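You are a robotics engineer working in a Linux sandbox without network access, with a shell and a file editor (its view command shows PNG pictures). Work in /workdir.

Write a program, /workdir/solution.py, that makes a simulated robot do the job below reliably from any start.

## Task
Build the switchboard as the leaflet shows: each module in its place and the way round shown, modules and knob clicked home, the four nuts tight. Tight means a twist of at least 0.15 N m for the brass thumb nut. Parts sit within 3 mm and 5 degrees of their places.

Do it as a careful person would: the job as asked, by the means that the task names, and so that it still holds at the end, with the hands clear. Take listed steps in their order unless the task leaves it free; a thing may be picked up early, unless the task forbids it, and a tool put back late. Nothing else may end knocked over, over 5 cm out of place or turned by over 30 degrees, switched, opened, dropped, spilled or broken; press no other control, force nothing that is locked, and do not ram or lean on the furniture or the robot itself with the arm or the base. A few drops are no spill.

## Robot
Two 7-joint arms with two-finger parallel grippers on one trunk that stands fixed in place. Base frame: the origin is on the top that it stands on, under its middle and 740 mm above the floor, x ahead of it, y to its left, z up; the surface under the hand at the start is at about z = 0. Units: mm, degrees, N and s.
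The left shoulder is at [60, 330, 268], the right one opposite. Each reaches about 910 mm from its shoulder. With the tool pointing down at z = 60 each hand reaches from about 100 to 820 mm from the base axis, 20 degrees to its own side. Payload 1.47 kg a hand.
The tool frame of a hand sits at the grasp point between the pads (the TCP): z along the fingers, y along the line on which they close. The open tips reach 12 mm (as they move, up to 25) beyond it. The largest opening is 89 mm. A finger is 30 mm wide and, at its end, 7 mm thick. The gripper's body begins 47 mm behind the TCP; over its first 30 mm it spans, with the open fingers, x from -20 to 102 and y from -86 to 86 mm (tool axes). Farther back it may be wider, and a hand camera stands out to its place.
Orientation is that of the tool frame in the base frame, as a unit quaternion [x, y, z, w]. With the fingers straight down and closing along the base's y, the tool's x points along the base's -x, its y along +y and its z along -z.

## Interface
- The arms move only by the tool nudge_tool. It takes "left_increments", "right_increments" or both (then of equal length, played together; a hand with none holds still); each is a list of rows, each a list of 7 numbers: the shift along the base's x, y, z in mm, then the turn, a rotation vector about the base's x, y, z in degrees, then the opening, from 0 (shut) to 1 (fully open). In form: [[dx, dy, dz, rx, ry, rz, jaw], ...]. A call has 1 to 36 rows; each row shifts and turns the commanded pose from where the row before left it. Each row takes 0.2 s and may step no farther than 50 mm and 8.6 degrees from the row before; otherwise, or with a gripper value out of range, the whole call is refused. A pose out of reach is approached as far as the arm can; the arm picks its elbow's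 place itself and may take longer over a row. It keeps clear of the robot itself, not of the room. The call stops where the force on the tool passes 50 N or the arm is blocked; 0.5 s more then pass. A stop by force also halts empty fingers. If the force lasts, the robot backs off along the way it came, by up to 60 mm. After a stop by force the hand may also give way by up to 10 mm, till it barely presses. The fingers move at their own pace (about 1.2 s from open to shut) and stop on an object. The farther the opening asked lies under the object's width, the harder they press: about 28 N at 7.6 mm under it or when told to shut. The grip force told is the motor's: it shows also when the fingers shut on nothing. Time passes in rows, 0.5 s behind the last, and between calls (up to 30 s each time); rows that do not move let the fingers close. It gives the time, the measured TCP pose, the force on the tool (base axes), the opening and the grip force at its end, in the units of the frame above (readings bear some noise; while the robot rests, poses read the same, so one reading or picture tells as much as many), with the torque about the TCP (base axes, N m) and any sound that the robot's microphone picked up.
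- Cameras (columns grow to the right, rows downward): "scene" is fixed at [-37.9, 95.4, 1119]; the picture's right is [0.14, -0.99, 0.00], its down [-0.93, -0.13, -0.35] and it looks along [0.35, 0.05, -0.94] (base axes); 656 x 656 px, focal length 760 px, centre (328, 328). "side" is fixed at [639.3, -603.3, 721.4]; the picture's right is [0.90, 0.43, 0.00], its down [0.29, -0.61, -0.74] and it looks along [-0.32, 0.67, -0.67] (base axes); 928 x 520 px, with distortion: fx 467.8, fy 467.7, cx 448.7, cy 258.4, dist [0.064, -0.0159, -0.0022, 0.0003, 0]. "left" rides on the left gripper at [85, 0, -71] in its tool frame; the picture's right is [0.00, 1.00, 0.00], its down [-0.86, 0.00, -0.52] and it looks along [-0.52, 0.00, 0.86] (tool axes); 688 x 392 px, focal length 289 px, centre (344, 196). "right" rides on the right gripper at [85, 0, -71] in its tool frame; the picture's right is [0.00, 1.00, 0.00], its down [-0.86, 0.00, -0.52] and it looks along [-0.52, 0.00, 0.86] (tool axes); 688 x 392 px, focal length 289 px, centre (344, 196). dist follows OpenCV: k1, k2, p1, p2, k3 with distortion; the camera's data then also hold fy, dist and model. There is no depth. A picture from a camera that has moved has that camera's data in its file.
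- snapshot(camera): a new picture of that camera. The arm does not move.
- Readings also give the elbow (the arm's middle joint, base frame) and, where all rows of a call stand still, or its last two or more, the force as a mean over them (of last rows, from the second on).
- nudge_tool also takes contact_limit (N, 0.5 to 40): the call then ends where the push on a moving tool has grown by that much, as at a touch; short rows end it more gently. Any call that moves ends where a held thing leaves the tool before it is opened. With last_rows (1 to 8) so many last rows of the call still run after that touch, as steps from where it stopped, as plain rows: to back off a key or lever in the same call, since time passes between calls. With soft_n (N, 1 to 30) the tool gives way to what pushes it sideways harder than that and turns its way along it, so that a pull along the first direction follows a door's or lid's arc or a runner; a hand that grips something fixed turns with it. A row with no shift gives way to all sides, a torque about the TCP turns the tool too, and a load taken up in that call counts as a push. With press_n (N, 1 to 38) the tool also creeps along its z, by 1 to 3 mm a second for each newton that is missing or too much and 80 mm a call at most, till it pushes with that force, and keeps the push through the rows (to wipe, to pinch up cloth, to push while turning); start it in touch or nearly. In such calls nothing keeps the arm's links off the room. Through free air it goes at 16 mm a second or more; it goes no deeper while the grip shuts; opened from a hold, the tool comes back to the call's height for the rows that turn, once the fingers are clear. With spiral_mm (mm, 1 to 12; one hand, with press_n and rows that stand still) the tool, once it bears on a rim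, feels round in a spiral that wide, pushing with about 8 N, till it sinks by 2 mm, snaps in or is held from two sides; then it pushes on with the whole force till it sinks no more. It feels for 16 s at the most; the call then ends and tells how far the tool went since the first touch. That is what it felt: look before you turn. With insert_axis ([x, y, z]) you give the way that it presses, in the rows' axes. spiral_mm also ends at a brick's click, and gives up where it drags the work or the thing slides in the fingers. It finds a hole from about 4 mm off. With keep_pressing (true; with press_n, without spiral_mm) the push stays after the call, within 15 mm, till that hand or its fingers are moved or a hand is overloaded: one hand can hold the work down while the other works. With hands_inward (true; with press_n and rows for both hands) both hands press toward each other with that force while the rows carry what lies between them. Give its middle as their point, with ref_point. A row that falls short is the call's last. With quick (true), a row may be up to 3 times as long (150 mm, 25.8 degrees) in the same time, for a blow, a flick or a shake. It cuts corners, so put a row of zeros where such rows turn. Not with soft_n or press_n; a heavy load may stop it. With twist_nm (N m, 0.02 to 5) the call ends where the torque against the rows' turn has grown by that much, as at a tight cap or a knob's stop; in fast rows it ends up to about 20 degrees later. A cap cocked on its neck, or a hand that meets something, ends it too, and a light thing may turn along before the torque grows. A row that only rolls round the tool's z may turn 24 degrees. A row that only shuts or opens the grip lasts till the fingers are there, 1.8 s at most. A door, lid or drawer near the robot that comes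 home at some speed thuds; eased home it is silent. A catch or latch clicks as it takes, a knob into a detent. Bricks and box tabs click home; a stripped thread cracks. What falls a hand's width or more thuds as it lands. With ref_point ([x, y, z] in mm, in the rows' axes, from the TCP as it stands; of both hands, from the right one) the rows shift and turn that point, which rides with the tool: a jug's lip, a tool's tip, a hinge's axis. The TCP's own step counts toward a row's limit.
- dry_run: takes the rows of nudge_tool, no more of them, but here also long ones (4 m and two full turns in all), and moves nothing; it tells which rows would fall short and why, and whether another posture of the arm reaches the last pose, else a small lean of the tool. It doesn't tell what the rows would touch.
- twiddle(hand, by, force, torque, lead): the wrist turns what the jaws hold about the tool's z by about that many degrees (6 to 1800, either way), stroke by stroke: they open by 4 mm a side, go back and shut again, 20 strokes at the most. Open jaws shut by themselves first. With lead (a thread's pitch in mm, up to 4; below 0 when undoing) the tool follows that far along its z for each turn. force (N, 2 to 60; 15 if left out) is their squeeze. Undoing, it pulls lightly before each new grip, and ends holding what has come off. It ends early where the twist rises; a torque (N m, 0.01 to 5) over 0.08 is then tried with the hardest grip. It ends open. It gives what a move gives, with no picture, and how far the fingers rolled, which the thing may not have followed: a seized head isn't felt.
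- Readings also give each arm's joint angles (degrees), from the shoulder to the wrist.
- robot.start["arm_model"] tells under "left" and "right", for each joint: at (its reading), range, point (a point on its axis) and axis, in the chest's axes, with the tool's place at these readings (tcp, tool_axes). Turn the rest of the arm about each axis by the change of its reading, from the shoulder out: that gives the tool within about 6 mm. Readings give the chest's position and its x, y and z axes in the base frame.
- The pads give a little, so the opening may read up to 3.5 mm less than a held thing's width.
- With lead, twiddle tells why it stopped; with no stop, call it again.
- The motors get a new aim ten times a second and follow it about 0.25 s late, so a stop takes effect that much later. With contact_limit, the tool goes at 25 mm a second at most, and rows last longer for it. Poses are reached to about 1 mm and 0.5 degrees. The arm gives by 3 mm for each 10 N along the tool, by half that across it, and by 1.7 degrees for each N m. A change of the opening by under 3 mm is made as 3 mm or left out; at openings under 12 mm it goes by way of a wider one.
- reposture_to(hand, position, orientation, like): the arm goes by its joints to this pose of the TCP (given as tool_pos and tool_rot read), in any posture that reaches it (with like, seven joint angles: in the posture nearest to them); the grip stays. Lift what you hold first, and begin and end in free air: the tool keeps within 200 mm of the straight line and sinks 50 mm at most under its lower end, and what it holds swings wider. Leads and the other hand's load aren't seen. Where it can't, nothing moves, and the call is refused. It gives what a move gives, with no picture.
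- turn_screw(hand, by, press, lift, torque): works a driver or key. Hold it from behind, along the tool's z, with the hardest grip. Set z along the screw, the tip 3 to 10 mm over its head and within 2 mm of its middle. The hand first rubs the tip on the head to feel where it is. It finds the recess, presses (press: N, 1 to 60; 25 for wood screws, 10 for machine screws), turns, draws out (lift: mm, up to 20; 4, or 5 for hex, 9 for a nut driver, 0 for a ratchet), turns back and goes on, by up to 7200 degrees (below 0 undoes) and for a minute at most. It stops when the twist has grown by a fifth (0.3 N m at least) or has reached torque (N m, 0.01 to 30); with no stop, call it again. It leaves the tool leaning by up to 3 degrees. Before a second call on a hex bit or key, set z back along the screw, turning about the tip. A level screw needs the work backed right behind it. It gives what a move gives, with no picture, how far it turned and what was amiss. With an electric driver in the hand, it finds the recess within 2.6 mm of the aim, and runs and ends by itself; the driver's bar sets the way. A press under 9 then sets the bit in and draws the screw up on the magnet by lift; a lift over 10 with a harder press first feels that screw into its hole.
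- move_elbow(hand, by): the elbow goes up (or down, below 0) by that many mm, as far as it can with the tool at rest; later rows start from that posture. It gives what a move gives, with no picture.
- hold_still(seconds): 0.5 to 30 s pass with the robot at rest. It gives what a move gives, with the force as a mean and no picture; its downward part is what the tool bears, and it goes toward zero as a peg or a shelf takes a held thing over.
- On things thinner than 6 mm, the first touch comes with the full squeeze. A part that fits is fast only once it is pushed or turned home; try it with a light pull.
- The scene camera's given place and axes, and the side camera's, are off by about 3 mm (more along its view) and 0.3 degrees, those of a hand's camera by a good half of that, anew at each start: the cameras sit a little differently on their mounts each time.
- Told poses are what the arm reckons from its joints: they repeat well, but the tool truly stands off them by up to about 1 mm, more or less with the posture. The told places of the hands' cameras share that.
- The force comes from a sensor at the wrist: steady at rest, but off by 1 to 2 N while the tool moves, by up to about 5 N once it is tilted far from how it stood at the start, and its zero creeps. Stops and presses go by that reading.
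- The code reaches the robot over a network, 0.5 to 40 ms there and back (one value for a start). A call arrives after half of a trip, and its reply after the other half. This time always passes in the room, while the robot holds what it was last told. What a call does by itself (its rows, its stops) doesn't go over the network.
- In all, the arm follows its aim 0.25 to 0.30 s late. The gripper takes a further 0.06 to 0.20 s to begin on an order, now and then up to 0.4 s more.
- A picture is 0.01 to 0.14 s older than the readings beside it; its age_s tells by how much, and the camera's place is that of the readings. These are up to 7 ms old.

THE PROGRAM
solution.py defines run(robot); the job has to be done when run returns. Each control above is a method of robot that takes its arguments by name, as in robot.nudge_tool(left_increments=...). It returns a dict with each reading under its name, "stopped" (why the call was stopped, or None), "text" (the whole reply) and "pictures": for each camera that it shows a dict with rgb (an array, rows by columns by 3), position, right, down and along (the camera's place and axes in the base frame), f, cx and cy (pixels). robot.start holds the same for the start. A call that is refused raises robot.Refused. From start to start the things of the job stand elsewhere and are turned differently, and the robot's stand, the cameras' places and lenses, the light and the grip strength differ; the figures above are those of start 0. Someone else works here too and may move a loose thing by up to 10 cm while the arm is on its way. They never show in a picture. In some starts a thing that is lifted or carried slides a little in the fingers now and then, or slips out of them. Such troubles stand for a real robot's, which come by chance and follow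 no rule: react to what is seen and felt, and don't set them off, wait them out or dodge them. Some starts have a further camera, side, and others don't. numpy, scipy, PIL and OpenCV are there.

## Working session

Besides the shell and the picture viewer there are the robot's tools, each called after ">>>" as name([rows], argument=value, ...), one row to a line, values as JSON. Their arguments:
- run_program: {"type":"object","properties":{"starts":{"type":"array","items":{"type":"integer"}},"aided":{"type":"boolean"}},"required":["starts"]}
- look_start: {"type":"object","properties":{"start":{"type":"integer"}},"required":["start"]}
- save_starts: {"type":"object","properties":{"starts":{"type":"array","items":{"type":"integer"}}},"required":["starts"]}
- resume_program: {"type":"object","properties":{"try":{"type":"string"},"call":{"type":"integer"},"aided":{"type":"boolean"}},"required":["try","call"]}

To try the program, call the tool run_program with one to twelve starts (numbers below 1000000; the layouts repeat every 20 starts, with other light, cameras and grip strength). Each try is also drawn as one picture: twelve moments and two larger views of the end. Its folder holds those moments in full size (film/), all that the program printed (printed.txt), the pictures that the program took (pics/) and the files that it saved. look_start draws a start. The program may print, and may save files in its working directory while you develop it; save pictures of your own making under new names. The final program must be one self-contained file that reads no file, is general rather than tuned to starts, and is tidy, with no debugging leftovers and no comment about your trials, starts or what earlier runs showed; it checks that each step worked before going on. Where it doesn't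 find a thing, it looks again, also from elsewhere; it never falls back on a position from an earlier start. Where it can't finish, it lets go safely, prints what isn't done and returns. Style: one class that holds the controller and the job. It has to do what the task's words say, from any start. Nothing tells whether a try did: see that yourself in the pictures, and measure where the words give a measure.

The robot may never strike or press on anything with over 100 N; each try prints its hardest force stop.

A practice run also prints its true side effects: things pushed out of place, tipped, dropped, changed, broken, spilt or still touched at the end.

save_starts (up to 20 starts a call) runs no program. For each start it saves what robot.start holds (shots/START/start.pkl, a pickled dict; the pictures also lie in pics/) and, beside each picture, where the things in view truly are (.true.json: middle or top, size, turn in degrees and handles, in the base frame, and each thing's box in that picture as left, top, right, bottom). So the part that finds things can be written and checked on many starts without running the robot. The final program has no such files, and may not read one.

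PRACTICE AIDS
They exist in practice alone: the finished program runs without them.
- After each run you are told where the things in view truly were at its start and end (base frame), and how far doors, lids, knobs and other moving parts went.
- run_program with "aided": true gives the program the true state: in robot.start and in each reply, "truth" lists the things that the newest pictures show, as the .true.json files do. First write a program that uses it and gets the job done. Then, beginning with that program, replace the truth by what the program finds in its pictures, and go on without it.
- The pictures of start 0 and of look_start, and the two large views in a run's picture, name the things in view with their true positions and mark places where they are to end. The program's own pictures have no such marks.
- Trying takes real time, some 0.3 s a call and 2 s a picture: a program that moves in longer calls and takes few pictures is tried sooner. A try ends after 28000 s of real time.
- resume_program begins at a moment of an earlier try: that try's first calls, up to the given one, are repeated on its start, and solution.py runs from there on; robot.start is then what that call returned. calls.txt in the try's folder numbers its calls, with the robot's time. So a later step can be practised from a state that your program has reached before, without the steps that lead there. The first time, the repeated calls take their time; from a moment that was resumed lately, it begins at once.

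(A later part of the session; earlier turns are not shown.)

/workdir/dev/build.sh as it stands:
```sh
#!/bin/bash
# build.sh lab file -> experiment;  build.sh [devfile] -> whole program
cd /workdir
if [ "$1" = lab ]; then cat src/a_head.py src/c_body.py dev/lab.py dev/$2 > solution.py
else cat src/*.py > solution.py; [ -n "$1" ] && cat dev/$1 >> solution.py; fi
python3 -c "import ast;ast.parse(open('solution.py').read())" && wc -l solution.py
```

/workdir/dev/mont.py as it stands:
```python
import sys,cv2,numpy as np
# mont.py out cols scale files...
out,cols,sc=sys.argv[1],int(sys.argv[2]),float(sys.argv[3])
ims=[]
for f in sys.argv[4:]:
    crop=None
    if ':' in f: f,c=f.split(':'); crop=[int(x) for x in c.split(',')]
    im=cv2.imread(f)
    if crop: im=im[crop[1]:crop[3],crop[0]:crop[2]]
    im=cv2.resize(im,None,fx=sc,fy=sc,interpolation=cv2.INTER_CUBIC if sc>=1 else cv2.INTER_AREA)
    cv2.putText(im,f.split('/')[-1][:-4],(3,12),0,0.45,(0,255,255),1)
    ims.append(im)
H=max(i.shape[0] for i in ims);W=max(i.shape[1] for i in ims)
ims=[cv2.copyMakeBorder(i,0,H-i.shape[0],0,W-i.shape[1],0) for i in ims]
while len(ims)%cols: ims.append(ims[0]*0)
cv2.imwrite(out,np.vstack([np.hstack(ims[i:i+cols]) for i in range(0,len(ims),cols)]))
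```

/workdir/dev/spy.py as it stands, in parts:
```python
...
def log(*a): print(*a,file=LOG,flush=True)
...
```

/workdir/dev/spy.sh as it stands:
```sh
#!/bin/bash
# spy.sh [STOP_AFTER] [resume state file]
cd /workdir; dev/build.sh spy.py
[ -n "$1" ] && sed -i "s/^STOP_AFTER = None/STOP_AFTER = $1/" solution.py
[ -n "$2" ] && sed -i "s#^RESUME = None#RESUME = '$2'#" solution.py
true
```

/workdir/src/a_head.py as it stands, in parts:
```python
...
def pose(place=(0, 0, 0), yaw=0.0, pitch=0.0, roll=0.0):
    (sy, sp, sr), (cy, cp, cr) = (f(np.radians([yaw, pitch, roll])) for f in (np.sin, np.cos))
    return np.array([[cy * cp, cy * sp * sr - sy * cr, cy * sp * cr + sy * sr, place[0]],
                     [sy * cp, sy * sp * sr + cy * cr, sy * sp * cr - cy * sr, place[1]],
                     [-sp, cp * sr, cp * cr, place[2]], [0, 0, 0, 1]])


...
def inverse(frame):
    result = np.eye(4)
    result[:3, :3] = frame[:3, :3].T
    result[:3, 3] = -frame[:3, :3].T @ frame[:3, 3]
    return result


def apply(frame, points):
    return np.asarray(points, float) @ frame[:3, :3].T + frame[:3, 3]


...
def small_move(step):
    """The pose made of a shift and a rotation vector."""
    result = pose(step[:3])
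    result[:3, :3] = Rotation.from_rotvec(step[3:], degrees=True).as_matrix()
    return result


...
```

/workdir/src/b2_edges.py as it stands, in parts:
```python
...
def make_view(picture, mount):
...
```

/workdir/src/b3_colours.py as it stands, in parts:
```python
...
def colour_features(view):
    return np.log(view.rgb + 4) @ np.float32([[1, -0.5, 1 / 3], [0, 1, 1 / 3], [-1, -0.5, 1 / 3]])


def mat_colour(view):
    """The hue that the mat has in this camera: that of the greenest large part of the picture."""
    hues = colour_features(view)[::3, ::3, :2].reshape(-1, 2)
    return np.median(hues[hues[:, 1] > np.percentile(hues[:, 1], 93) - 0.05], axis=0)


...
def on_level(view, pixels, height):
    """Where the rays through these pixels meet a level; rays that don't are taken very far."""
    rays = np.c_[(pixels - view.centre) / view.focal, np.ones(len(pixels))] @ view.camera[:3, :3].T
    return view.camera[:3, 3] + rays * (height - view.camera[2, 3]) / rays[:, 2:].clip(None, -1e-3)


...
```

```bash
cd /workdir; cat runs/017_start0/printed.txt; cut -c1-200 runs/017_start0/log.txt | grep -v 'repos\|snapshot' ; cat /tmp/bash_jobs.1000/f716d43dc7a0/stdout
```

```text
    leaflet at 569.9 214.5 0.0 -0.2 -0.0 0.0 q 0.60 m 0.71 from 315 no truth
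    0 at 268.7 240.7 0.0 93.5 -0.0 0.0 q 0.33 m 0.66 from 343 err -0.3 -0.3 -0.8 yaw 179.5 tilt 0
    grid at 284.6 524.6 14.0 -95.8 -0.0 0.0 q 0.36 m 0.83 from 333 err 0.6 -1.4 -0.0 yaw -0.8 tilt 0
    cover at 246.5 -84.0 14.0 70.9 -0.0 0.0 q 0.57 m 0.95 from 354 err 1.5 1.0 -0.5 yaw 179.9 tilt 0
    socket at 426.2 403.8 0.0 100.4 -0.0 0.0 q 0.70 m 0.80 from 374 err 0.2 2.8 0.0 yaw -0.6 tilt 0
    rocker at 414.2 636.0 9.0 -145.8 -83.7 0.0 q 0.64 m 0.71 from 306 err -0.7 1.9 -0.3 yaw 0.2 tilt 83
    rocker at 506.3 406.0 9.0 60.2 -83.7 0.0 q 0.73 m 0.85 from 360 err -0.6 2.2 -0.3 yaw 0.2 tilt 83
    rocker at 451.5 273.0 9.0 -127.4 -83.7 0.0 q 0.76 m 0.84 from 296 err 0.2 1.6 -0.3 yaw -0.4 tilt 83
    rocker at 438.0 520.0 9.0 83.9 -83.7 0.0 q 0.75 m 0.77 from 309 err -0.6 1.3 -0.3 yaw -0.1 tilt 83
    breaker at 437.9 551.0 9.0 -66.8 -83.7 0.0 q 0.71 m 0.65 from 302 err 0.1 1.0 -0.1 yaw 0.2 tilt 83
    knob at 448.9 -1.2 0.0 -5.1 -0.0 0.0 q 0.76 m 0.83 from 410 err -0.1 2.8 -0.0 yaw 144.9 tilt 0
    socket at 512.3 510.6 0.0 -100.9 -0.0 0.0 q 0.70 m 0.93 from 386 err 1.3 1.6 0.0 yaw 0.1 tilt 0
    nut at 503.7 117.0 0.0 -17.0 -0.0 0.0 q 0.67 m 0.88 from 342 no truth
    nut at 450.1 -59.3 0.0 151.6 -0.0 0.0 q 0.57 m 0.92 from 325 no truth
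    fan at 589.3 -103.5 0.0 -48.8 -0.0 0.0 q 0.67 m 0.93 from 326 err -0.7 -0.5 -0.5 yaw 0.2 tilt 0
    charger at 416.7 -215.7 0.0 -66.8 -0.0 0.0 q 0.57 m 0.89 from 312 err -2.3 -0.7 -0.0 yaw -179.8 tilt 0
    rocker at 429.7 -106.1 9.0 82.8 -83.7 0.0 q 0.55 m 0.85 from 308 err -0.3 -0.8 -0.3 yaw 0.8 tilt 83
    rocker at 534.1 -305.0 9.0 -97.8 -83.7 0.0 q 0.50 m 0.82 from 319 err 0.3 -0.3 -0.3 yaw 0.2 tilt 83
    lamp at 533.4 -220.0 9.0 -99.4 -83.7 0.0 q 0.68 m 0.84 from 297 err -0.0 -0.3 -0.3 yaw -0.4 tilt 83
    nut at 409.3 173.5 0.0 -28.2 -0.0 0.0 q 0.51 m 0.90 from 312 no truth
    nut at 412.0 80.3 0.0 179.2 -0.0 0.0 q 0.50 m 0.92 from 320 no truth
mount left 1.28 -0.07 -4.73 -0.02 -0.08 -0.10
mount right 0.38 -0.13 -0.68 0.16 -0.08 -0.05
table 265.8 -402.9 783.9 832.6
STEP 0 grid after call 38 cpu 23
  move left cost 2.44 last True from 285 525 35 84 -0 0 to 269 241 61 -86 -0 0
  #39 78s nudge l 246.0 -85.3 170.0 -136.0 -0.1 0.1 F -0.4 0.4 -0.4 T -0.07 -0.05 0.00 w 50.9 g 0.0    
    grid at 284.1 526.4 14.0 -95.6 -0.0 0.0 q 0.68 m 0.94 from 198 err 0.1 0.4 -0.0 yaw -0.6 tilt 0
  #43 86s nudge l 283.7 526.3 75.5 84.4 0.1 0.1 F 0.0 0.4 -0.3 T -0.06 0.01 0.00 w 50.9 g 0.1    
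  #44 88s nudge l 284.1 526.6 34.6 84.5 0.2 -0.0 F -0.6 -0.1 -0.4 T 0.01 -0.08 0.00 w 50.9 g 0.0 {'contact_limit': 6}   
  #45 89s nudge l 284.1 526.5 34.8 84.5 0.1 0.1 F -1.2 -0.8 1.6 T -0.36 -0.08 -0.04 w 34.8 g 28.1    
  #46 90s nudge l 284.0 526.0 115.2 84.5 0.1 0.1 F -0.1 0.2 -2.5 T -0.03 0.00 0.00 w 34.8 g 28.1    
    0 at 269.1 242.0 0.0 93.5 -0.0 0.0 q 0.61 m 0.44 from 205 err 0.1 1.0 -0.8 yaw 179.5 tilt 0
    grip 0.5 0.3 3.3 -0.0 0.4 0.1 part z 0.5 0.3 24.5 err 0.7 -0.2 -0.2 yaw 0.3 tilt 0
  #49 97s nudge l 268.9 241.6 114.6 -86.6 -0.4 0.1 F -0.3 0.1 -2.3 T -0.01 -0.04 -0.01 w 34.8 g 28.1    
  #50 100s nudge l 268.9 241.3 64.3 -86.5 -0.2 -0.0 F -0.6 0.4 1.3 T 0.15 -0.30 0.04 w 34.8 g 28.2 {'contact_limit': 6}   
  #51 101s nudge l 268.6 241.4 64.3 -86.4 -0.2 -0.0 F -0.2 0.6 0.3 T -0.30 0.19 -0.06 w 34.8 g 27.6    
  #52 102s nudge l 268.6 241.4 64.3 -86.5 -0.3 -0.0 F -0.2 0.5 0.1 T -0.07 -0.01 -0.01 w 45.6 g 0.0    
  #53 103s nudge l 268.2 241.6 135.2 -86.5 -0.2 0.1 F -0.3 0.0 -0.5 T 0.01 -0.05 -0.01 w 45.6 g 0.1    
STEP 1 charger after call 53 cpu 24
  move right cost 1.10 last True from 417 -216 44 113 -0 0 to 306 244 72 -87 -0 0
  #55 108s nudge r 298.9 -403.1 449.9 163.0 -0.2 -0.1 F -0.3 0.1 -0.6 T -0.01 -0.05 0.00 w 58.0 g 0.0    
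    charger at 418.3 -214.3 0.0 113.3 -0.0 0.0 q 0.60 m 0.87 from 214 err -0.7 0.7 -0.0 yaw 0.3 tilt 0
    lamp at 533.4 -219.2 9.0 -99.4 -83.7 0.0 q 0.60 m 0.84 from 218 err 0.0 0.5 -0.3 yaw -0.4 tilt 83
  #58 112s nudge r 418.0 -214.5 84.2 113.4 0.3 0.2 F -0.5 -0.2 -0.4 T 0.02 -0.09 0.01 w 58.0 g 0.1    
  #59 114s nudge r 418.8 -214.1 44.2 113.4 0.2 0.1 F -0.4 -0.1 -0.4 T 0.01 -0.07 0.00 w 58.0 g 0.1 {'contact_limit': 6}   
  #60 116s nudge r 418.5 -214.1 44.0 113.4 0.3 0.2 F -0.2 -0.1 -0.2 T 0.03 -0.02 -0.01 w 44.9 g 27.2    
  #61 117s nudge r 418.1 -214.9 124.6 113.4 0.3 0.2 F -0.2 0.0 -0.5 T 0.00 -0.03 0.00 w 44.9 g 26.7    
    1 at 269.6 241.1 0.0 93.8 -0.0 0.0 q 0.53 m 0.95 from 217 err 0.6 0.1 -0.8 yaw 179.8 tilt 0
    grip -0.7 0.7 0.9 -0.0 -0.4 -0.0 part z -0.7 0.7 45.3 err 0.4 -1.9 -1.2 yaw -179.6 tilt 0
  #64 121s nudge r 305.9 244.5 125.6 -86.2 0.5 -0.1 F -0.5 0.0 -1.2 T 0.00 -0.07 0.00 w 44.9 g 27.0    
  #65 124s nudge r 306.5 243.5 88.4 -86.2 0.4 -0.1 F -0.3 0.0 -0.8 T -0.01 -0.06 0.00 w 44.9 g 27.4 {'contact_limit': 3.5} stopped in row 12 (right hand): the force on the tool changed by as much as w
  #66 125s nudge r 305.8 243.1 87.5 -86.2 0.3 -0.2 F -0.6 -1.8 -0.4 T -0.08 0.00 -0.02 w 44.9 g 27.2    
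  #67 126s nudge r 306.1 243.0 87.3 -86.2 0.4 -0.1 F -0.2 -1.7 0.8 T -0.01 -0.03 -0.03 w 44.9 g 27.0    
  #68 126s nudge r 305.9 242.9 84.8 -86.2 0.3 -0.2 F -0.4 -0.7 -1.0 T 0.00 -0.04 -0.01 w 44.9 g 27.0    
  #69 127s nudge r 306.1 243.1 84.3 -86.3 0.2 -0.1 F -0.7 -2.8 0.2 T -0.08 -0.04 -0.06 w 44.9 g 27.0    
  #70 128s nudge r 306.0 242.9 83.0 -86.2 0.4 -0.1 F -0.5 -1.0 -0.7 T 0.02 -0.05 -0.02 w 44.9 g 27.2    
  #71 129s nudge r 306.1 242.9 81.0 -86.2 0.4 -0.1 F -0.2 -0.5 -1.0 T -0.03 -0.04 -0.01 w 44.9 g 26.9    
  #72 130s nudge r 306.1 243.1 79.8 -86.1 0.4 -0.1 F 0.0 -0.3 -0.8 T 0.04 -0.02 0.00 w 44.9 g 27.2    
  #73 130s nudge r 305.6 243.2 79.5 -86.3 0.2 0.0 F 0.8 -2.0 -0.5 T -0.03 -0.04 -0.05 w 44.9 g 27.3    
  #74 131s nudge r 305.2 243.2 79.5 -86.3 0.2 0.0 F -0.3 -0.1 -0.5 T 0.01 -0.07 -0.01 w 54.0 g 0.1    
  #75 132s nudge r 305.3 243.1 103.9 -86.3 0.3 0.0 F -0.1 0.0 -0.8 T 0.00 -0.02 0.00 w 54.0 g 0.0    
  #76 134s nudge r 305.1 243.1 103.9 -86.3 0.3 0.0 F -0.1 0.1 -1.0 T -0.02 -0.02 0.00 w 0.0 g 23.2    
  #77 134s nudge r 306.3 243.6 99.6 -86.3 0.3 0.0 F -0.1 0.0 -0.5 T 0.01 -0.04 0.00 w 0.0 g 22.4    
  #78 136s nudge r 306.3 244.2 81.6 -86.2 0.2 0.0 F -0.4 0.2 1.4 T -0.08 -0.07 0.01 w 0.0 g 21.8 {'contact_limit': 3} stopped in row 6 (right hand): the force on the tool changed by as much as was ask
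  #79 137s nudge r 305.6 243.4 81.7 -86.2 0.2 0.0 F -0.1 -0.2 2.4 T -0.06 -0.02 -0.01 w 0.0 g 21.7    
  #80 138s nudge r 305.7 243.8 81.7 -86.3 0.2 0.0 F -0.4 -0.9 4.9 T -0.12 -0.01 -0.01 w 0.0 g 21.9    
  #81 139s nudge r 305.8 244.1 81.1 -86.2 0.2 0.0 F -1.0 -2.1 6.8 T -0.18 -0.02 0.00 w 0.0 g 22.0    
  #82 139s nudge r 306.0 244.0 81.1 -86.2 0.3 0.0 F -1.0 -1.4 7.5 T -0.16 -0.01 0.01 w 0.0 g 21.8    
  #83 140s nudge r 306.0 244.0 81.1 -86.2 0.2 0.1 F -0.7 -2.4 10.3 T -0.20 -0.01 0.01 w 0.0 g 21.4    
  #84 141s nudge r 306.0 244.0 81.0 -86.2 0.2 0.1 F -1.4 -4.2 13.4 T -0.28 0.01 0.01 w 0.0 g 22.1    
  #85 142s nudge r 306.2 244.1 81.0 -86.2 0.2 0.1 F -2.2 -5.9 16.5 T -0.34 0.03 0.01 w 0.0 g 21.6    
  #86 142s nudge r 306.1 244.1 81.0 -86.2 0.3 0.2 F -2.8 -6.0 19.1 T -0.37 0.03 0.00 w 0.0 g 22.4    
  #87 143s nudge r 306.1 244.0 80.9 -86.2 0.4 0.3 F -2.4 -7.0 21.9 T -0.41 0.03 0.02 w 0.0 g 21.9    
  #88 144s nudge r 306.1 243.9 80.9 -86.2 0.6 0.3 F -2.7 -6.7 24.3 T -0.38 0.04 0.01 w 0.0 g 22.2    
  #89 145s nudge r 306.1 243.9 80.8 -86.2 0.6 0.3 F -3.5 -8.6 27.4 T -0.42 0.06 0.02 w 0.0 g 21.1    
  #90 146s nudge r 305.8 243.8 80.2 -86.3 0.6 0.4 F -2.4 -6.1 28.1 T -0.64 -0.03 0.00 w 0.0 g 22.2   snap 
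  #91 147s nudge r 306.0 243.9 81.5 -86.2 0.3 0.0 F -0.4 0.0 -0.6 T 0.00 -0.08 0.00 w 0.0 g 22.9    
  #92 149s nudge r 306.3 243.7 134.4 -86.3 0.3 0.0 F 0.0 0.0 -0.6 T -0.02 -0.01 0.00 w 0.0 g 23.5    
STEP 2 fan after call 92 cpu 25
  move right cost 1.00 last True from 589 -104 44 131 -0 0 to 233 239 72 -86 -0 0
  #93 151s nudge r 305.9 243.6 134.1 -86.2 0.2 0.0 F 0.0 0.3 -0.4 T -0.06 -0.02 -0.01 w 57.6 g 0.1    
    knob at 448.5 -3.8 0.0 -5.4 -0.0 0.0 q 0.64 m 0.75 from 323 err -0.5 0.2 -0.0 yaw 144.6 tilt 0
    fan at 589.5 -102.9 0.0 -49.2 -0.0 0.0 q 0.59 m 0.84 from 214 err -0.5 0.1 -0.5 yaw -0.2 tilt 0
    lamp at 533.4 -219.9 9.0 81.0 83.7 -0.0 q 0.68 m 0.86 from 224 err -0.1 -0.2 -0.3 yaw 180.0 tilt 83
  #96 156s nudge r 589.6 -102.8 84.5 131.1 0.1 -0.2 F -0.2 0.5 -0.4 T -0.08 -0.04 -0.01 w 57.6 g 0.1    
  #97 158s nudge r 589.5 -102.6 44.6 131.1 0.0 -0.3 F -0.5 0.2 -0.6 T -0.03 -0.08 0.02 w 57.6 g 0.0 {'contact_limit': 6}   
  #98 160s nudge r 589.4 -102.6 44.6 130.7 0.0 -0.3 F -0.1 0.3 -0.4 T -0.04 -0.04 0.01 w 44.9 g 27.5    
  #99 161s nudge r 588.7 -103.2 124.5 130.7 -0.0 0.0 F -0.1 0.2 -1.5 T -0.04 -0.03 0.00 w 44.9 g 27.5    
    2 at 269.7 240.9 0.0 93.8 -0.0 0.0 q 0.56 m 0.95 from 216 err 0.7 -0.1 -0.8 yaw 179.8 tilt 0
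    grip 0.3 1.1 1.3 -0.1 -0.1 -0.0 part z 0.3 1.1 45.7 err 1.2 -1.1 -1.1 yaw -0.1 tilt 0
  #102 165s nudge r 231.4 238.5 125.3 -86.2 -0.1 0.2 F 0.0 0.1 -1.5 T -0.02 -0.01 0.00 w 44.9 g 27.0    
  #103 168s nudge r 232.0 238.1 87.7 -86.2 -0.1 0.2 F 0.0 -0.1 -0.9 T 0.03 -0.01 0.00 w 44.9 g 27.1 {'contact_limit': 3.5} stopped in row 12 (right hand): the force on the tool changed by as much as w
  #104 168s nudge r 231.8 238.0 86.1 -86.2 -0.1 0.2 F -0.2 -0.1 -1.2 T 0.00 -0.05 -0.01 w 44.9 g 27.6    
  #105 169s nudge r 231.8 238.0 85.9 -86.2 -0.1 0.2 F -0.2 0.1 -1.2 T -0.01 -0.05 -0.01 w 44.9 g 26.9    
  #106 170s nudge r 231.9 237.9 84.8 -86.2 -0.1 0.2 F 0.0 0.1 -1.0 T -0.03 -0.02 0.00 w 44.9 g 27.1    
  #107 171s nudge r 231.9 237.7 83.4 -86.2 -0.1 0.2 F -0.2 0.2 -1.2 T -0.04 -0.05 -0.01 w 44.9 g 27.3    
  #108 172s nudge r 232.0 238.3 81.8 -86.3 -0.2 0.2 F -0.1 -0.9 -0.9 T -0.06 -0.03 -0.02 w 44.9 g 27.2    
  #109 172s nudge r 232.2 238.0 80.9 -86.3 -0.1 0.2 F -0.1 0.1 -1.1 T -0.08 -0.05 0.00 w 44.9 g 27.1    
  #110 173s nudge r 232.2 238.0 80.8 -86.2 -0.1 0.2 F -0.1 0.3 -1.2 T -0.06 -0.04 0.00 w 44.9 g 27.0    
  #111 174s nudge r 232.2 238.1 80.8 -86.2 -0.1 0.2 F 0.0 0.4 -0.9 T -0.07 -0.02 0.01 w 54.0 g 0.1    
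  #112 175s nudge r 232.1 238.0 105.2 -86.2 -0.1 0.2 F -0.1 0.2 -0.7 T -0.04 -0.03 0.00 w 54.0 g 0.1    
  #113 176s nudge r 232.2 238.1 105.2 -86.2 -0.2 -0.3 F -0.1 0.3 -0.9 T -0.05 -0.03 0.01 w 19.9 g 0.1    
  #114 177s nudge r 232.2 238.3 99.5 -86.2 -0.2 -0.3 F 0.0 0.2 -0.8 T -0.04 -0.01 0.00 w 19.9 g 0.0    
  #115 179s nudge r 232.4 239.0 82.3 -86.2 -0.2 -0.3 F -0.1 -0.4 0.2 T 0.00 -0.04 0.00 w 19.9 g 0.1 {'contact_limit': 3} stopped in row 6 (right hand): the force on the tool changed by as much as was 
  #116 180s nudge r 232.5 239.2 82.3 -86.2 -0.2 -0.3 F -0.2 -0.3 1.3 T 0.01 -0.07 0.00 w 19.9 g 0.0    
  #117 181s nudge r 232.5 239.0 82.2 -86.2 0.0 -0.2 F -0.3 0.3 2.7 T 0.01 -0.07 0.01 w 19.9 g 0.0    
  #118 181s nudge r 232.6 239.2 82.2 -86.3 0.0 -0.2 F -0.9 -1.5 6.0 T -0.05 -0.03 -0.02 w 19.9 g 0.0    
  #119 182s nudge r 232.6 239.2 82.2 -86.3 0.1 -0.2 F -1.0 -2.2 7.7 T -0.08 -0.01 -0.01 w 19.9 g 0.6    
  #120 183s nudge r 232.5 239.2 82.1 -86.3 0.1 -0.1 F -0.6 -3.5 10.6 T -0.12 -0.02 -0.01 w 19.9 g 0.0    
  #121 184s nudge r 232.6 239.2 82.0 -86.3 0.1 -0.1 F -1.0 -5.4 14.0 T -0.20 0.00 0.00 w 20.4 g 0.4    
  #122 184s nudge r 232.6 239.1 82.0 -86.3 0.2 -0.1 F -1.4 -5.5 16.6 T -0.21 0.04 0.00 w 20.4 g 1.0    
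  #123 185s nudge r 232.7 239.1 81.9 -86.3 0.2 -0.1 F -1.7 -6.4 18.4 T -0.24 0.04 0.00 w 20.4 g 1.5    
  #124 186s nudge r 232.6 239.2 81.0 -86.3 0.2 -0.1 F -2.2 -5.1 19.6 T -0.36 0.04 -0.02 w 20.4 g 1.4   snap 
  #125 188s nudge r 232.0 238.6 83.0 -86.3 0.0 -0.2 F -0.2 0.3 -0.9 T -0.05 -0.04 0.00 w 19.9 g 0.0    
  #126 189s nudge r 232.7 238.7 135.8 -86.3 0.0 -0.2 F -0.3 0.2 -0.5 T -0.03 -0.05 -0.01 w 19.9 g 0.2    
END [] cpu 26.337332286
```

```bash
cd /workdir; dev/spy.sh; cat /tmp/bash_jobs.1000/f716d43dc7a0/stdout; ps aux | grep offline | head -3
```

```text
1478 solution.py
```

>>> run_program(starts=[0,3], aided=true)

```text
start 0: the program ran to its end; ended at 841 s after 537 calls; force stops 0; side effects: none; picture: runs/018_start0/film.png
truly, at the start (base frame, mm): wooden back box middle [269.0, 241.0, 33.0], turned -86.0 degrees; module grid middle [284.0, 526.0, 17.0], turned -95.0 degrees; cover plate middle [245.0, -85.0, 17.0], turned -109.0 degrees; rocker switch module middle [437.0, 503.0, 11.0], turned 84.0 degrees; five-pin socket module middle [426.0, 401.0, 14.0], turned 101.0 degrees; trip breaker module middle [431.0, 566.0, 11.0], turned -67.0 degrees; rocker switch module middle [499.0, 390.0, 11.0], turned 60.0 degrees; five-pin socket module middle [511.0, 509.0, 14.0], turned -101.0 degrees; rocker switch module middle [428.0, 643.0, 11.0], turned -146.0 degrees; rocker switch module middle [461.0, 284.0, 11.0], turned -127.0 degrees; fan regulator module middle [590.0, -103.0, 19.0], turned -49.0 degrees; pilot lamp module middle [536.0, -204.0, 11.0], turned -99.0 degrees; rocker switch module middle [428.0, -121.0, 11.0], turned 82.0 degrees; charging socket module middle [419.0, -215.0, 14.0], turned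 113.0 degrees; rocker switch module middle [536.0, -289.0, 11.0], turned -98.0 degrees; regulator knob middle [449.0, -4.0, 8.0], turned -150.0 degrees
truly, at the end (base frame, mm): wooden back box middle [269.0, 240.0, 33.0], turned -86.0 degrees; module grid middle [269.0, 240.0, 43.0], turned 94.0 degrees; cover plate middle [245.0, -85.0, 17.0], turned -109.0 degrees; rocker switch module middle [437.0, 503.0, 11.0], turned 84.0 degrees; five-pin socket module middle [309.0, 197.0, 42.0], turned 94.0 degrees; trip breaker module middle [431.0, 566.0, 11.0], turned -67.0 degrees; rocker switch module middle [499.0, 390.0, 11.0], turned 60.0 degrees; five-pin socket module middle [303.0, 287.0, 42.0], turned 94.0 degrees; rocker switch module middle [428.0, 643.0, 11.0], turned -146.0 degrees; rocker switch module middle [461.0, 284.0, 11.0], turned -127.0 degrees; fan regulator module middle [232.0, 238.0, 47.0], turned -86.0 degrees; pilot lamp module middle [261.0, 185.0, 62.0], turned 83.0 degrees; rocker switch module middle [428.0, -121.0, 11.0], turned 82.0 degrees; charging socket module middle [306.0, 242.0, 42.0], turned -86.0 degrees; rocker switch module middle [536.0, -289.0, 11.0], turned -98.0 degrees; regulator knob middle [449.0, -4.0, 8.0], turned -150.0 degrees
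Trying again: the lamp slipped out of the fingers.
Trying again: no lamp was found.
Trying again: no lamp was found.
Trying again: no lamp was found.
Trying again: no lamp was found.
Trying again: no lamp was found.
Trying again: no lamp was found.
Trying again: no lamp was found.
Trying again: no lamp was found.
Trying again: no lamp was found.
Trying again: no lamp was found.
Trying again: no lamp was found.
Trying again: no lamp was found.
Not done: the lamp and the parts after it aren't fitted.

start 3: the program ran to its end; ended at 255 s after 173 calls; force stops 0; side effects: none; picture: runs/018_start3/film.png
truly, at the start (base frame, mm): wooden back box middle [211.0, -76.0, 33.0], turned 138.0 degrees; module grid middle [266.0, 250.0, 17.0], turned -84.0 degrees; cover plate middle [221.0, -379.0, 17.0], turned -90.0 degrees; rocker switch module middle [447.0, -56.0, 11.0], turned 144.0 degrees; five-pin socket module middle [448.0, 114.0, 14.0], turned 149.0 degrees; trip breaker module middle [433.0, 209.0, 11.0], turned 85.0 degrees; rocker switch module middle [383.0, 472.0, 11.0], turned 123.0 degrees; five-pin socket module middle [568.0, 301.0, 14.0], turned 136.0 degrees; rocker switch module middle [521.0, 389.0, 11.0], turned 114.0 degrees; rocker switch module middle [410.0, -201.0, 11.0], turned 5.0 degrees; fan regulator module middle [371.0, -393.0, 19.0], turned 104.0 degrees; pilot lamp module middle [542.0, -362.0, 11.0], turned -54.0 degrees; rocker switch module middle [482.0, -440.0, 11.0], turned 83.0 degrees; charging socket module middle [445.0, -367.0, 14.0], turned -125.0 degrees; rocker switch module middle [450.0, -606.0, 11.0], turned 23.0 degrees; regulator knob middle [561.0, 207.0, 8.0], turned 133.0 degrees
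truly, at the end (base frame, mm): wooden back box middle [212.0, -76.0, 33.0], turned 138.0 degrees; module grid middle [211.0, -76.0, 43.0], turned -42.0 degrees; cover plate middle [221.0, -379.0, 17.0], turned -90.0 degrees; rocker switch module middle [447.0, -56.0, 11.0], turned 144.0 degrees; five-pin socket module middle [347.0, 1.0, 14.0], turned 42.0 degrees; trip breaker module middle [433.0, 209.0, 11.0], turned 85.0 degrees; rocker switch module middle [383.0, 472.0, 11.0], turned 123.0 degrees; five-pin socket module middle [153.0, -73.0, 42.0], turned -42.0 degrees; rocker switch module middle [521.0, 389.0, 11.0], turned 114.0 degrees; rocker switch module middle [410.0, -201.0, 11.0], turned 5.0 degrees; fan regulator module middle [236.0, -49.0, 47.0], turned -42.0 degrees; pilot lamp module middle [542.0, -362.0, 11.0], turned -54.0 degrees; rocker switch module middle [482.0, -440.0, 11.0], turned 83.0 degrees; charging socket module middle [186.0, -103.0, 42.0], turned 138.0 degrees; rocker switch module middle [450.0, -606.0, 11.0], turned 23.0 degrees; regulator knob middle [561.0, 207.0, 8.0], turned 133.0 degrees
Trying again: the fan lies otherwise than it seemed.
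Trying again: the socket slipped out of the fingers.
Trying again: there is no way to take the socket to its place.
Trying again: there is no way to take the socket to its place.
Trying again: there is no way to take the socket to its place.
Trying again: there is no way to take the socket to its place.
Trying again: there is no way to take the socket to its place.
Trying again: there is no way to take the socket to its place.
Trying again: there is no way to take the socket to its place.
Trying again: there is no way to take the socket to its place.
Trying again: there is no way to take the socket to its place.
Trying again: there is no way to take the socket to its place.
Trying again: there is no way to take the socket to its place.
Trying again: there is no way to take the socket to its place.
Trying again: there is no way to take the socket to its place.
Trying again: there is no way to take the socket to its place.
Not done: the socket and the parts after it aren't fitted.
```

```bash
cd /workdir; cat > dev/lg.sh <<'E'
#!/bin/bash
# lg.sh run pattern-from N : show N lines of the log from the first match
grep -n -m1 -- "$2" /workdir/runs/$1*/log.txt | cut -d: -f1 | { read n; tail -n +$n /workdir/runs/$1*/log.txt | head -${3:-40} | sed 's/stopped in row [0-9]* ([a-z]* hand): //; s/the force on the tool changed by as much.*/TOUCH/; s/ \+$//' | cut -c1-${4:-190}; }
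E
chmod +x dev/lg.sh; dev/lg.sh 018_start0 'STEP 5' 42; echo; dev/lg.sh 018_start3 'STEP 4' 30; grep -n 'SETBACK' runs/018_start3/log.txt | head -3;  cat /tmp/bash_jobs.1000/f716d43dc7a0/stdout
```

```text
STEP 5 lamp after call 182 cpu 27
  move right cost 2.26 last False from 538 -191 30 -99 -24 0 to 520 -166 31 90 60 0
  #183 255s repos l 210.2 529.8 449.7 -126.8 0.1 0.1 F 0.3 -0.3 -0.2 T 0.03 0.04 -0.01 w 0.0 g 22.1
  #184 256s nudge r 299.7 -402.2 449.6 163.2 -0.1 -0.2 F 0.0 0.4 -0.3 T -0.07 -0.02 -0.01 w 58.0 g 0.0
  #185 259s repos r 537.3 -192.1 109.6 -99.6 -23.9 0.2 F -0.1 0.2 -0.2 T -0.05 -0.04 0.00 w 58.0 g 0.1
  #186 snapshot
    lamp at 533.8 -220.1 9.0 -99.5 -83.7 0.0 q 0.64 m 0.73 from 189 err 0.4 -0.4 -0.3 yaw -0.5 tilt 83
  #187 261s nudge r 538.6 -191.7 70.1 -99.6 -23.9 0.2 F -0.2 0.3 -0.3 T -0.05 -0.04 0.02 w 58.0 g 0.0
  #188 263s nudge r 538.7 -191.1 29.7 -99.6 -23.9 0.2 F -0.1 0.5 -0.3 T -0.09 -0.02 0.01 w 58.0 g 0.0 {'contact_limit': 6}
  #189 265s nudge r 538.8 -191.0 30.0 -99.6 -23.9 0.2 F -0.2 0.4 -0.2 T -0.08 -0.03 0.02 w 44.9 g 27.6
  #190 266s nudge r 537.9 -191.9 109.8 -99.4 -23.9 -0.0 F -0.6 0.6 -0.2 T -0.07 -0.09 0.03 w 44.9 g 27.5
  #191 reposture_to REFUSED it found no way there; nothing moved
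  #192 271s repos r 520.3 -165.7 149.8 90.7 60.2 0.6 F -0.5 0.4 -0.5 T -0.06 -0.05 0.07 w 44.9 g 27.7
  #193 272s repos r 519.9 -165.9 111.1 89.8 59.8 -0.0 F 0.0 0.5 -0.1 T -0.04 -0.01 0.00 w 44.9 g 27.2
  #194 snapshot
    grip -1.8 -0.7 0.8 0.2 0.6 -0.0 part z -19.7 -0.7 31.2 err 0.6 0.1 -0.6 yaw -0.0 tilt 0
  #195 273s nudge r 519.6 -166.1 113.0 90.1 59.3 0.3 F -0.1 0.4 -0.8 T -0.10 -0.04 0.02 w 44.9 g 27.5
  #196 274s nudge r 519.9 -165.6 63.4 90.0 59.3 0.2 F -0.2 0.5 -0.5 T -0.07 -0.05 0.03 w 44.9 g 26.9
  #197 277s nudge r 519.5 -166.0 32.6 90.0 59.3 0.2 F 0.0 0.2 -0.1 T -0.10 -0.02 0.04 w 44.9 g 27.9 {'contact_limit': 3} TOUCH
  #198 277s nudge r 519.4 -166.0 32.6 90.0 59.3 0.2 F 0.0 0.4 -0.2 T -0.09 -0.02 0.02 w 44.9 g 27.4
  #199 278s nudge r 519.4 -166.0 32.5 90.0 59.3 0.2 F -0.2 0.2 -0.5 T -0.09 -0.03 0.04 w 58.0 g 0.0
  #200 280s nudge r 519.0 -165.6 113.1 90.0 59.3 0.2 F -0.6 0.3 -0.1 T -0.06 -0.07 0.05 w 58.0 g 0.1
STEP 5 lamp after call 200 cpu 28
  move right cost 1.00 last True from 520 -183 44 -90 -0 0 to 236 183 72 -86 -0 0
  #201 285s repos r 519.5 -183.2 124.1 -90.2 0.2 -0.0 F -0.2 0.4 -0.3 T -0.06 -0.05 -0.02 w 58.0 g 0.1
  #202 snapshot
    rocker at 429.6 -106.1 9.0 82.8 -83.7 0.0 q 0.64 m 0.84 from 208 err -0.4 -0.8 -0.3 yaw 0.8 tilt 83
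    lamp at 519.4 -182.9 0.0 -89.6 -0.0 0.0 q 0.59 m 0.93 from 214 err 0.4 0.1 0.0 yaw -179.6 tilt 0
  #203 286s nudge r 519.4 -183.1 84.0 -89.7 0.1 -0.1 F -0.3 0.5 -0.2 T -0.08 -0.07 -0.01 w 58.0 g 0.0
  #204 289s nudge r 519.3 -182.6 45.1 -89.7 0.2 0.0 F -0.4 0.4 0.0 T -0.07 -0.09 -0.01 w 58.0 g 0.0 {'contact_limit': 6}
  #205 290s nudge r 519.5 -182.7 44.8 -89.7 0.2 -0.2 F -0.3 0.5 0.2 T -0.07 -0.08 -0.01 w 44.9 g 27.1
  #206 292s nudge r 518.8 -182.6 125.6 -89.7 0.1 -0.1 F -0.6 0.1 -0.6 T -0.01 -0.11 -0.01 w 44.9 g 28.1
  #207 294s repos r 251.3 174.7 124.4 -86.1 -0.5 0.3 F -2.2 1.1 -0.1 T -0.14 -0.26 -0.01 w 12.4 g 1.6  stopped (right hand): the held thing left the tool; the commanded pose is now the measu
SETBACK RuntimeError('the lamp slipped out of the fingers')
  #208 295s nudge r 254.4 172.4 134.9 -86.3 -0.5 0.5 F -0.6 0.6 -0.4 T -0.11 -0.10 0.00 w 0.0 g 21.3
STEP 5 lamp after call 208 cpu 28
  #209 297s repos r 226.2 148.9 175.3 -134.7 31.1 0.0 F -0.2 0.6 -0.2 T -0.08 -0.05 -0.05 w 0.0 g 21.2
  #210 snapshot
    5 at 270.2 239.7 0.0 93.8 -0.0 0.0 q 0.56 m 0.91 from 288 err 1.2 -0.3 -0.8 yaw 179.8 tilt 0
    nut at 451.9 -59.1 0.0 -31.4 -0.0 0.0 q 0.66 m 0.50 from 416 no truth
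  #211 299s repos r 471.5 -190.3 330.2 -174.3 19.1 12.1 F -0.2 0.1 -0.2 T -0.03 -0.07 -0.01 w 0.0 g 21.3
  #212 301s repos r 299.0 -403.0 450.6 162.8 0.1 -0.0 F -0.2 0.4 -0.3 T -0.07 -0.05 -0.02 w 0.0 g 20.7

STEP 4 socket after call 156 cpu 27
  #157 236s repos l 453.0 313.4 195.0 -179.8 31.2 0.2 F 0.2 0.0 1.0 T 0.06 0.12 -0.01 w 0.0 g 20.6
  #158 snapshot
    socket at 345.8 2.3 28.0 -137.9 0.0 180.0 q 0.67 m 0.73 from 438 err -1.2 1.3 0.0 yaw -179.9 tilt 180
    gone nut 445.3 268.9 0.0
SETBACK RuntimeError('there is no way to take the socket to its place')
  #159 238s nudge l 453.1 313.0 194.9 -179.8 31.2 0.2 F 0.3 -0.1 1.0 T 0.08 0.12 0.00 w 0.0 g 19.9
STEP 4 socket after call 159 cpu 29
SETBACK RuntimeError('there is no way to take the socket to its place')
  #160 240s nudge l 453.1 313.0 194.9 -179.8 31.2 0.2 F 0.1 -0.2 0.9 T 0.08 0.10 0.00 w 0.0 g 20.5
STEP 4 socket after call 160 cpu 29
SETBACK RuntimeError('there is no way to take the socket to its place')
  #161 241s nudge l 453.1 313.0 194.9 -179.8 31.2 0.2 F 0.1 0.0 1.0 T 0.06 0.11 0.00 w 0.0 g 20.5
STEP 4 socket after call 161 cpu 29
SETBACK RuntimeError('there is no way to take the socket to its place')
  #162 242s nudge l 453.1 313.0 195.0 -179.8 31.2 0.2 F 0.1 -0.1 1.0 T 0.08 0.10 0.00 w 0.0 g 20.9
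STEP 4 socket after call 162 cpu 30
SETBACK RuntimeError('there is no way to take the socket to its place')
  #163 243s nudge l 453.1 313.0 194.9 -179.8 31.2 0.2 F 0.1 -0.1 0.9 T 0.08 0.10 0.01 w 0.0 g 21.2
STEP 4 socket after call 163 cpu 30
SETBACK RuntimeError('there is no way to take the socket to its place')
  #164 244s nudge l 453.1 313.0 194.9 -179.8 31.2 0.2 F 0.2 0.0 1.0 T 0.06 0.12 -0.01 w 0.0 g 20.6
STEP 4 socket after call 164 cpu 30
SETBACK RuntimeError('there is no way to take the socket to its place')
  #165 245s nudge l 453.1 313.0 194.9 -179.8 31.2 0.2 F 0.2 -0.1 0.9 T 0.08 0.11 0.01 w 0.0 g 20.5
STEP 4 socket after call 165 cpu 30
SETBACK RuntimeError('there is no way to take the socket to its place')
  #166 246s nudge l 453.1 313.0 194.9 -179.8 31.2 0.2 F 0.2 -0.1 0.9 T 0.07 0.12 0.00 w 0.0 g 21.0
STEP 4 socket after call 166 cpu 31
SETBACK RuntimeError('there is no way to take the socket to its place')
135:SETBACK RuntimeError('the fan lies otherwise than it seemed')
181:SETBACK RuntimeError('the socket slipped out of the fingers')
225:SETBACK RuntimeError('there is no way to take the socket to its place')
```

```bash
cd /workdir; sed -n '128,136p;168,192p' runs/018_start3/log.txt | cut -c1-260; ls runs/018_start0/pics | wc -l; ls runs/018_start0/pics | sed -n '40,70p' | tr '\n' ' '; ps aux | grep offline | head -3
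```

```text
  move right cost 1.00 last True from 371 -392 44 -165 -0 0 to 236 -48 72 138 -0 0
  #89 139s nudge r 186.1 -102.7 134.6 -42.1 -1.2 -0.2 F -0.4 -0.1 -0.3 T 0.00 -0.04 0.00 w 58.0 g 0.1    
  #90 141s repos r 371.2 -392.8 124.7 -165.4 -0.1 -0.2 F 0.0 0.0 0.0 T 0.01 0.02 0.00 w 58.0 g 0.0    
  #91 snapshot
    cover at 219.6 -379.5 14.0 90.5 -0.0 0.0 q 0.91 m 0.90 from 294 err -1.4 -0.5 -0.5 yaw -179.5 tilt 0
    nut at 395.6 -263.1 0.0 -158.2 -0.0 0.0 q 0.77 m 0.86 from 230 no truth
    fan at 370.2 -392.1 0.0 104.1 -0.0 0.0 q 0.51 m 0.87 from 213 err -0.8 0.9 -0.5 yaw 0.1 tilt 0
SETBACK RuntimeError('the fan lies otherwise than it seemed')
  #92 143s nudge r 370.9 -392.8 135.7 -165.2 -0.1 -0.0 F -0.1 -0.4 -0.2 T 0.07 0.00 0.00 w 58.0 g 0.1    
  move right cost 1.36 last True from 447 114 44 -31 -0 0 to 153 -72 72 138 -0 0
  #117 177s nudge r 235.5 -47.3 135.1 137.7 -0.7 0.0 F -0.3 -0.1 -0.3 T 0.04 -0.03 -0.01 w 58.0 g 0.2    
  #118 182s repos r 446.9 114.7 124.7 -30.9 0.3 0.0 F 0.2 -0.1 0.0 T 0.02 0.05 -0.01 w 58.0 g 0.3    
  #119 snapshot
    breaker at 433.9 227.5 9.0 85.3 -83.7 0.0 q 0.70 m 0.74 from 209 err -0.5 1.2 -0.1 yaw 0.3 tilt 83
    socket at 447.2 114.4 0.0 148.9 -0.0 0.0 q 0.84 m 0.57 from 214 err -0.8 0.4 0.0 yaw -0.1 tilt 0
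    nut at 445.7 269.4 0.0 -8.0 -0.0 0.0 q 0.80 m 0.77 from 238 no truth
    nut at 421.9 30.7 0.0 142.3 -0.0 0.0 q 0.78 m 0.81 from 239 no truth
  #120 183s nudge r 447.8 114.9 84.4 -31.0 0.3 0.0 F -0.2 -0.2 0.0 T 0.05 -0.02 0.00 w 58.0 g 0.1    
  #121 185s nudge r 447.1 114.3 44.6 -31.0 0.3 0.0 F -0.2 0.1 0.0 T -0.01 -0.01 0.01 w 58.0 g 0.0 {'contact_limit': 6}   
  #122 187s nudge r 447.1 114.4 44.9 -31.0 0.3 0.0 F 0.1 0.1 0.2 T 0.01 0.01 0.00 w 44.7 g 27.3    
  #123 189s nudge r 447.3 114.4 125.0 -31.0 0.3 0.0 F -0.3 0.0 -0.7 T 0.02 -0.02 -0.01 w 44.7 g 27.1    
  #124 192s repos r 281.1 51.8 164.0 -124.1 0.2 -0.7 F -1.2 0.6 -0.3 T -0.06 -0.12 0.01 w 12.8 g 1.8  stopped (right hand): the held thing left the tool; the commanded pose is now the measured one thud 
SETBACK RuntimeError('the socket slipped out of the fingers')
  #125 192s nudge r 283.3 52.3 164.3 -124.0 0.3 -0.5 F 0.0 0.1 0.0 T -0.01 0.01 0.01 w 0.0 g 22.5    
STEP 3 socket after call 125 cpu 25
  move left cost 1.10 last True from 568 301 44 -43 -0 0 to 153 -72 72 138 -0 0
  #126 195s repos r 440.6 -307.4 323.2 -178.6 0.1 -0.1 F -0.5 0.1 -0.2 T 0.00 -0.07 0.01 w 0.0 g 23.1    
  #127 198s repos r 210.1 -530.0 450.2 127.0 0.1 -0.1 F -0.3 -0.4 -0.1 T 0.07 -0.03 0.01 w 0.0 g 22.2    
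  #128 199s nudge l 306.3 373.0 449.9 -170.1 0.1 -0.2 F 0.1 -0.3 0.4 T 0.05 0.01 0.01 w 58.0 g 0.0    
  #129 203s repos l 567.7 301.3 124.2 -43.3 0.1 0.2 F 0.3 -0.1 0.4 T 0.04 0.05 0.01 w 58.0 g 0.1    
  #130 snapshot
    socket at 567.5 301.3 0.0 136.1 -0.0 0.0 q 0.75 m 0.57 from 215 err -0.5 0.3 -0.0 yaw 0.1 tilt 0
    nut at 445.3 268.9 0.0 -9.1 -0.0 0.0 q 0.72 m 0.91 from 226 no truth
  #131 205s nudge l 567.2 301.4 85.0 -43.8 0.1 0.1 F 0.1 -0.1 0.3 T 0.03 0.01 0.01 w 58.0 g 0.0    
340
```

```bash
cd /workdir; kill -- -$(cat /tmp/bash_jobs.1000/f716d43dc7a0/pid); ls runs/018_start3/pics | tr '\n' ' ' | sed 's/[0-9a-z_]*.json//g'; ls runs/018_start0/pics | head -40| tr '\n' ' ' | sed 's/[0-9a-z_]*.json//g'; cat runs/018_start0/pics/218_right.json | head -c 600; python3 dev/mont.py pics/a.png 2 1 runs/018_start0/pics/218_right.png runs/018_start0/pics/227_right.png runs/018_start0/pics/236_right.png runs/018_start0/pics/244_right.png
```

```text
 000_left.png  000_right.png  000_scene.png  000_side.png  004_left.png  006_left.png  008_left.png  011_left.png  015_right.png  017_right.png  019_right.png  022_right.png  025_right.png  027_right.png  030_right.png  034_left.png  036_left.png  039_left.png  046_right.png  055_right.png  072_right.png  080_right.png  112_right.png  115_right.png  122_right.png  144_right.png  157_left.png  163_left.png  187_left.png  000_left.png  000_right.png  000_scene.png  000_side.png  004_left.png  006_left.png  008_left.png  011_left.png  015_right.png  017_right.png  019_right.png  022_right.png  025_right.png  027_right.png  030_right.png  034_left.png  036_left.png  039_left.png  044_left.png  052_left.png {"position": [555.8, -86.8, 140.1], "right": [0.9861, -0.166, 0.0022], "down": [-0.0972, -0.5663, 0.8185], "along": [-0.1345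, -0.8073, -0.5746], "f": 289.4, "cx": 344.0, "cy": 196.0, "age_s": 0.029}
```

View /workdir/pics/a.png

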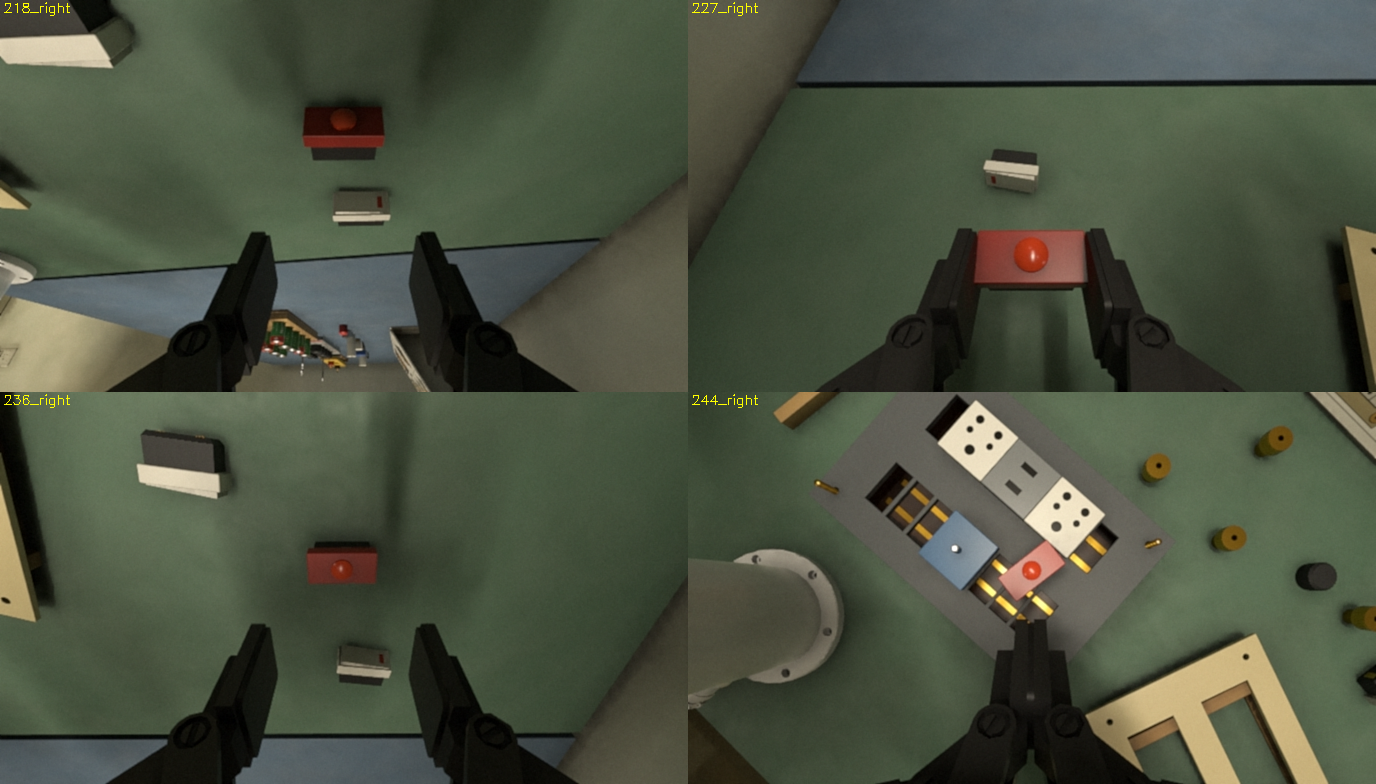

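```bash
cd /workdir; python3 dev/mont.py pics/a.png 2 1 runs/018_start3/pics/187_left.png runs/018_start3/pics/157_left.png
```

```text
(no output)
```

View /workdir/pics/a.png

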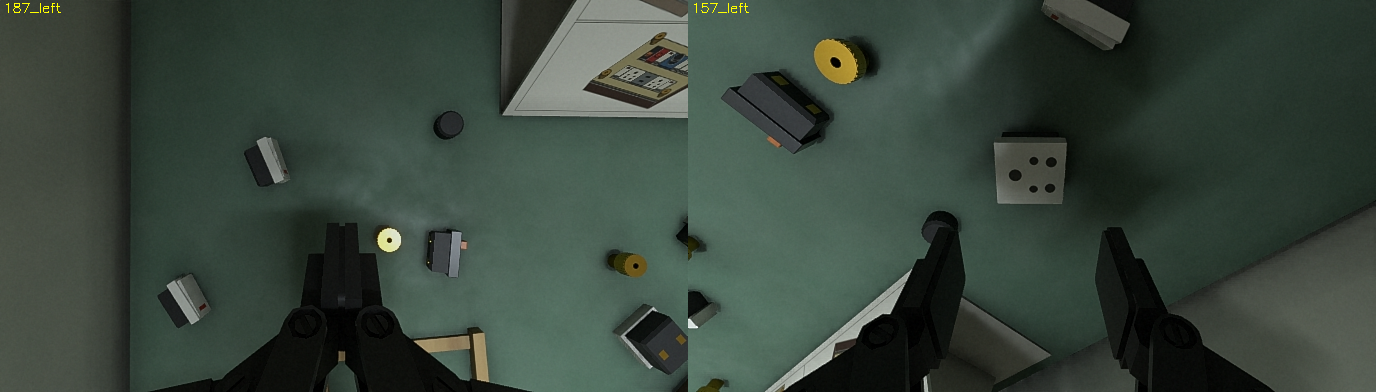

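```bash
cd /workdir/dev; cat > t13.py <<'E'
from sol import *
import json
from PIL import Image
def load(f):
    d=json.load(open(f[:-4]+'.json')); d['rgb']=np.array(Image.open(f).convert('RGB')); return d
if __name__=='__main__':
    hue=mat_colour(make_view(load('/workdir/runs/018_start3/pics/000_left.png'),np.eye(4))) if os.path.exists('/workdir/runs/018_start3/pics/000_left.json') else None
    v=make_view(load('/workdir/runs/018_start3/pics/187_left.png'),small_move([0,0,0,0,0,0])); f=colour_features(v)
    for (x,y) in [(383,240),(393,235),(450,250),(440,250),(450,124),(500,230)]: print(v.rgb[y,x],f[y,x]-[*hue,f[200,400,2]])
    T=pose((347,1,28),-137.9,0,180)
    for p in [(652,343),(671,357)]: print(apply(inverse(T),on_level(v,np.array([p]),28)))
    im=v.rgb[290:390,600:688].astype(np.uint8); cv2.imwrite('/workdir/pics/a.png',cv2.resize(im[:,:,::-1],None,fx=6,fy=6,interpolation=cv2.INTER_CUBIC))
E
python3 t13.py
```

```text
[221.89 226.56 151.54] [0.5  0.   0.93]
[219.74 225.55 199.8 ] [ 0.22 -0.13  1.02]
[68.53 74.   78.54] [-0.   -0.2  -0.02]
[63.48 68.19 70.32] [ 0.03 -0.19 -0.11]
[40.28 43.59 45.25] [ 0.02 -0.19 -0.52]
[75.54 97.91 85.65] [ 0.01 -0.02  0.13]
[[-17.87  14.2    0.  ]]
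[[3.9  9.72 0.  ]]
```

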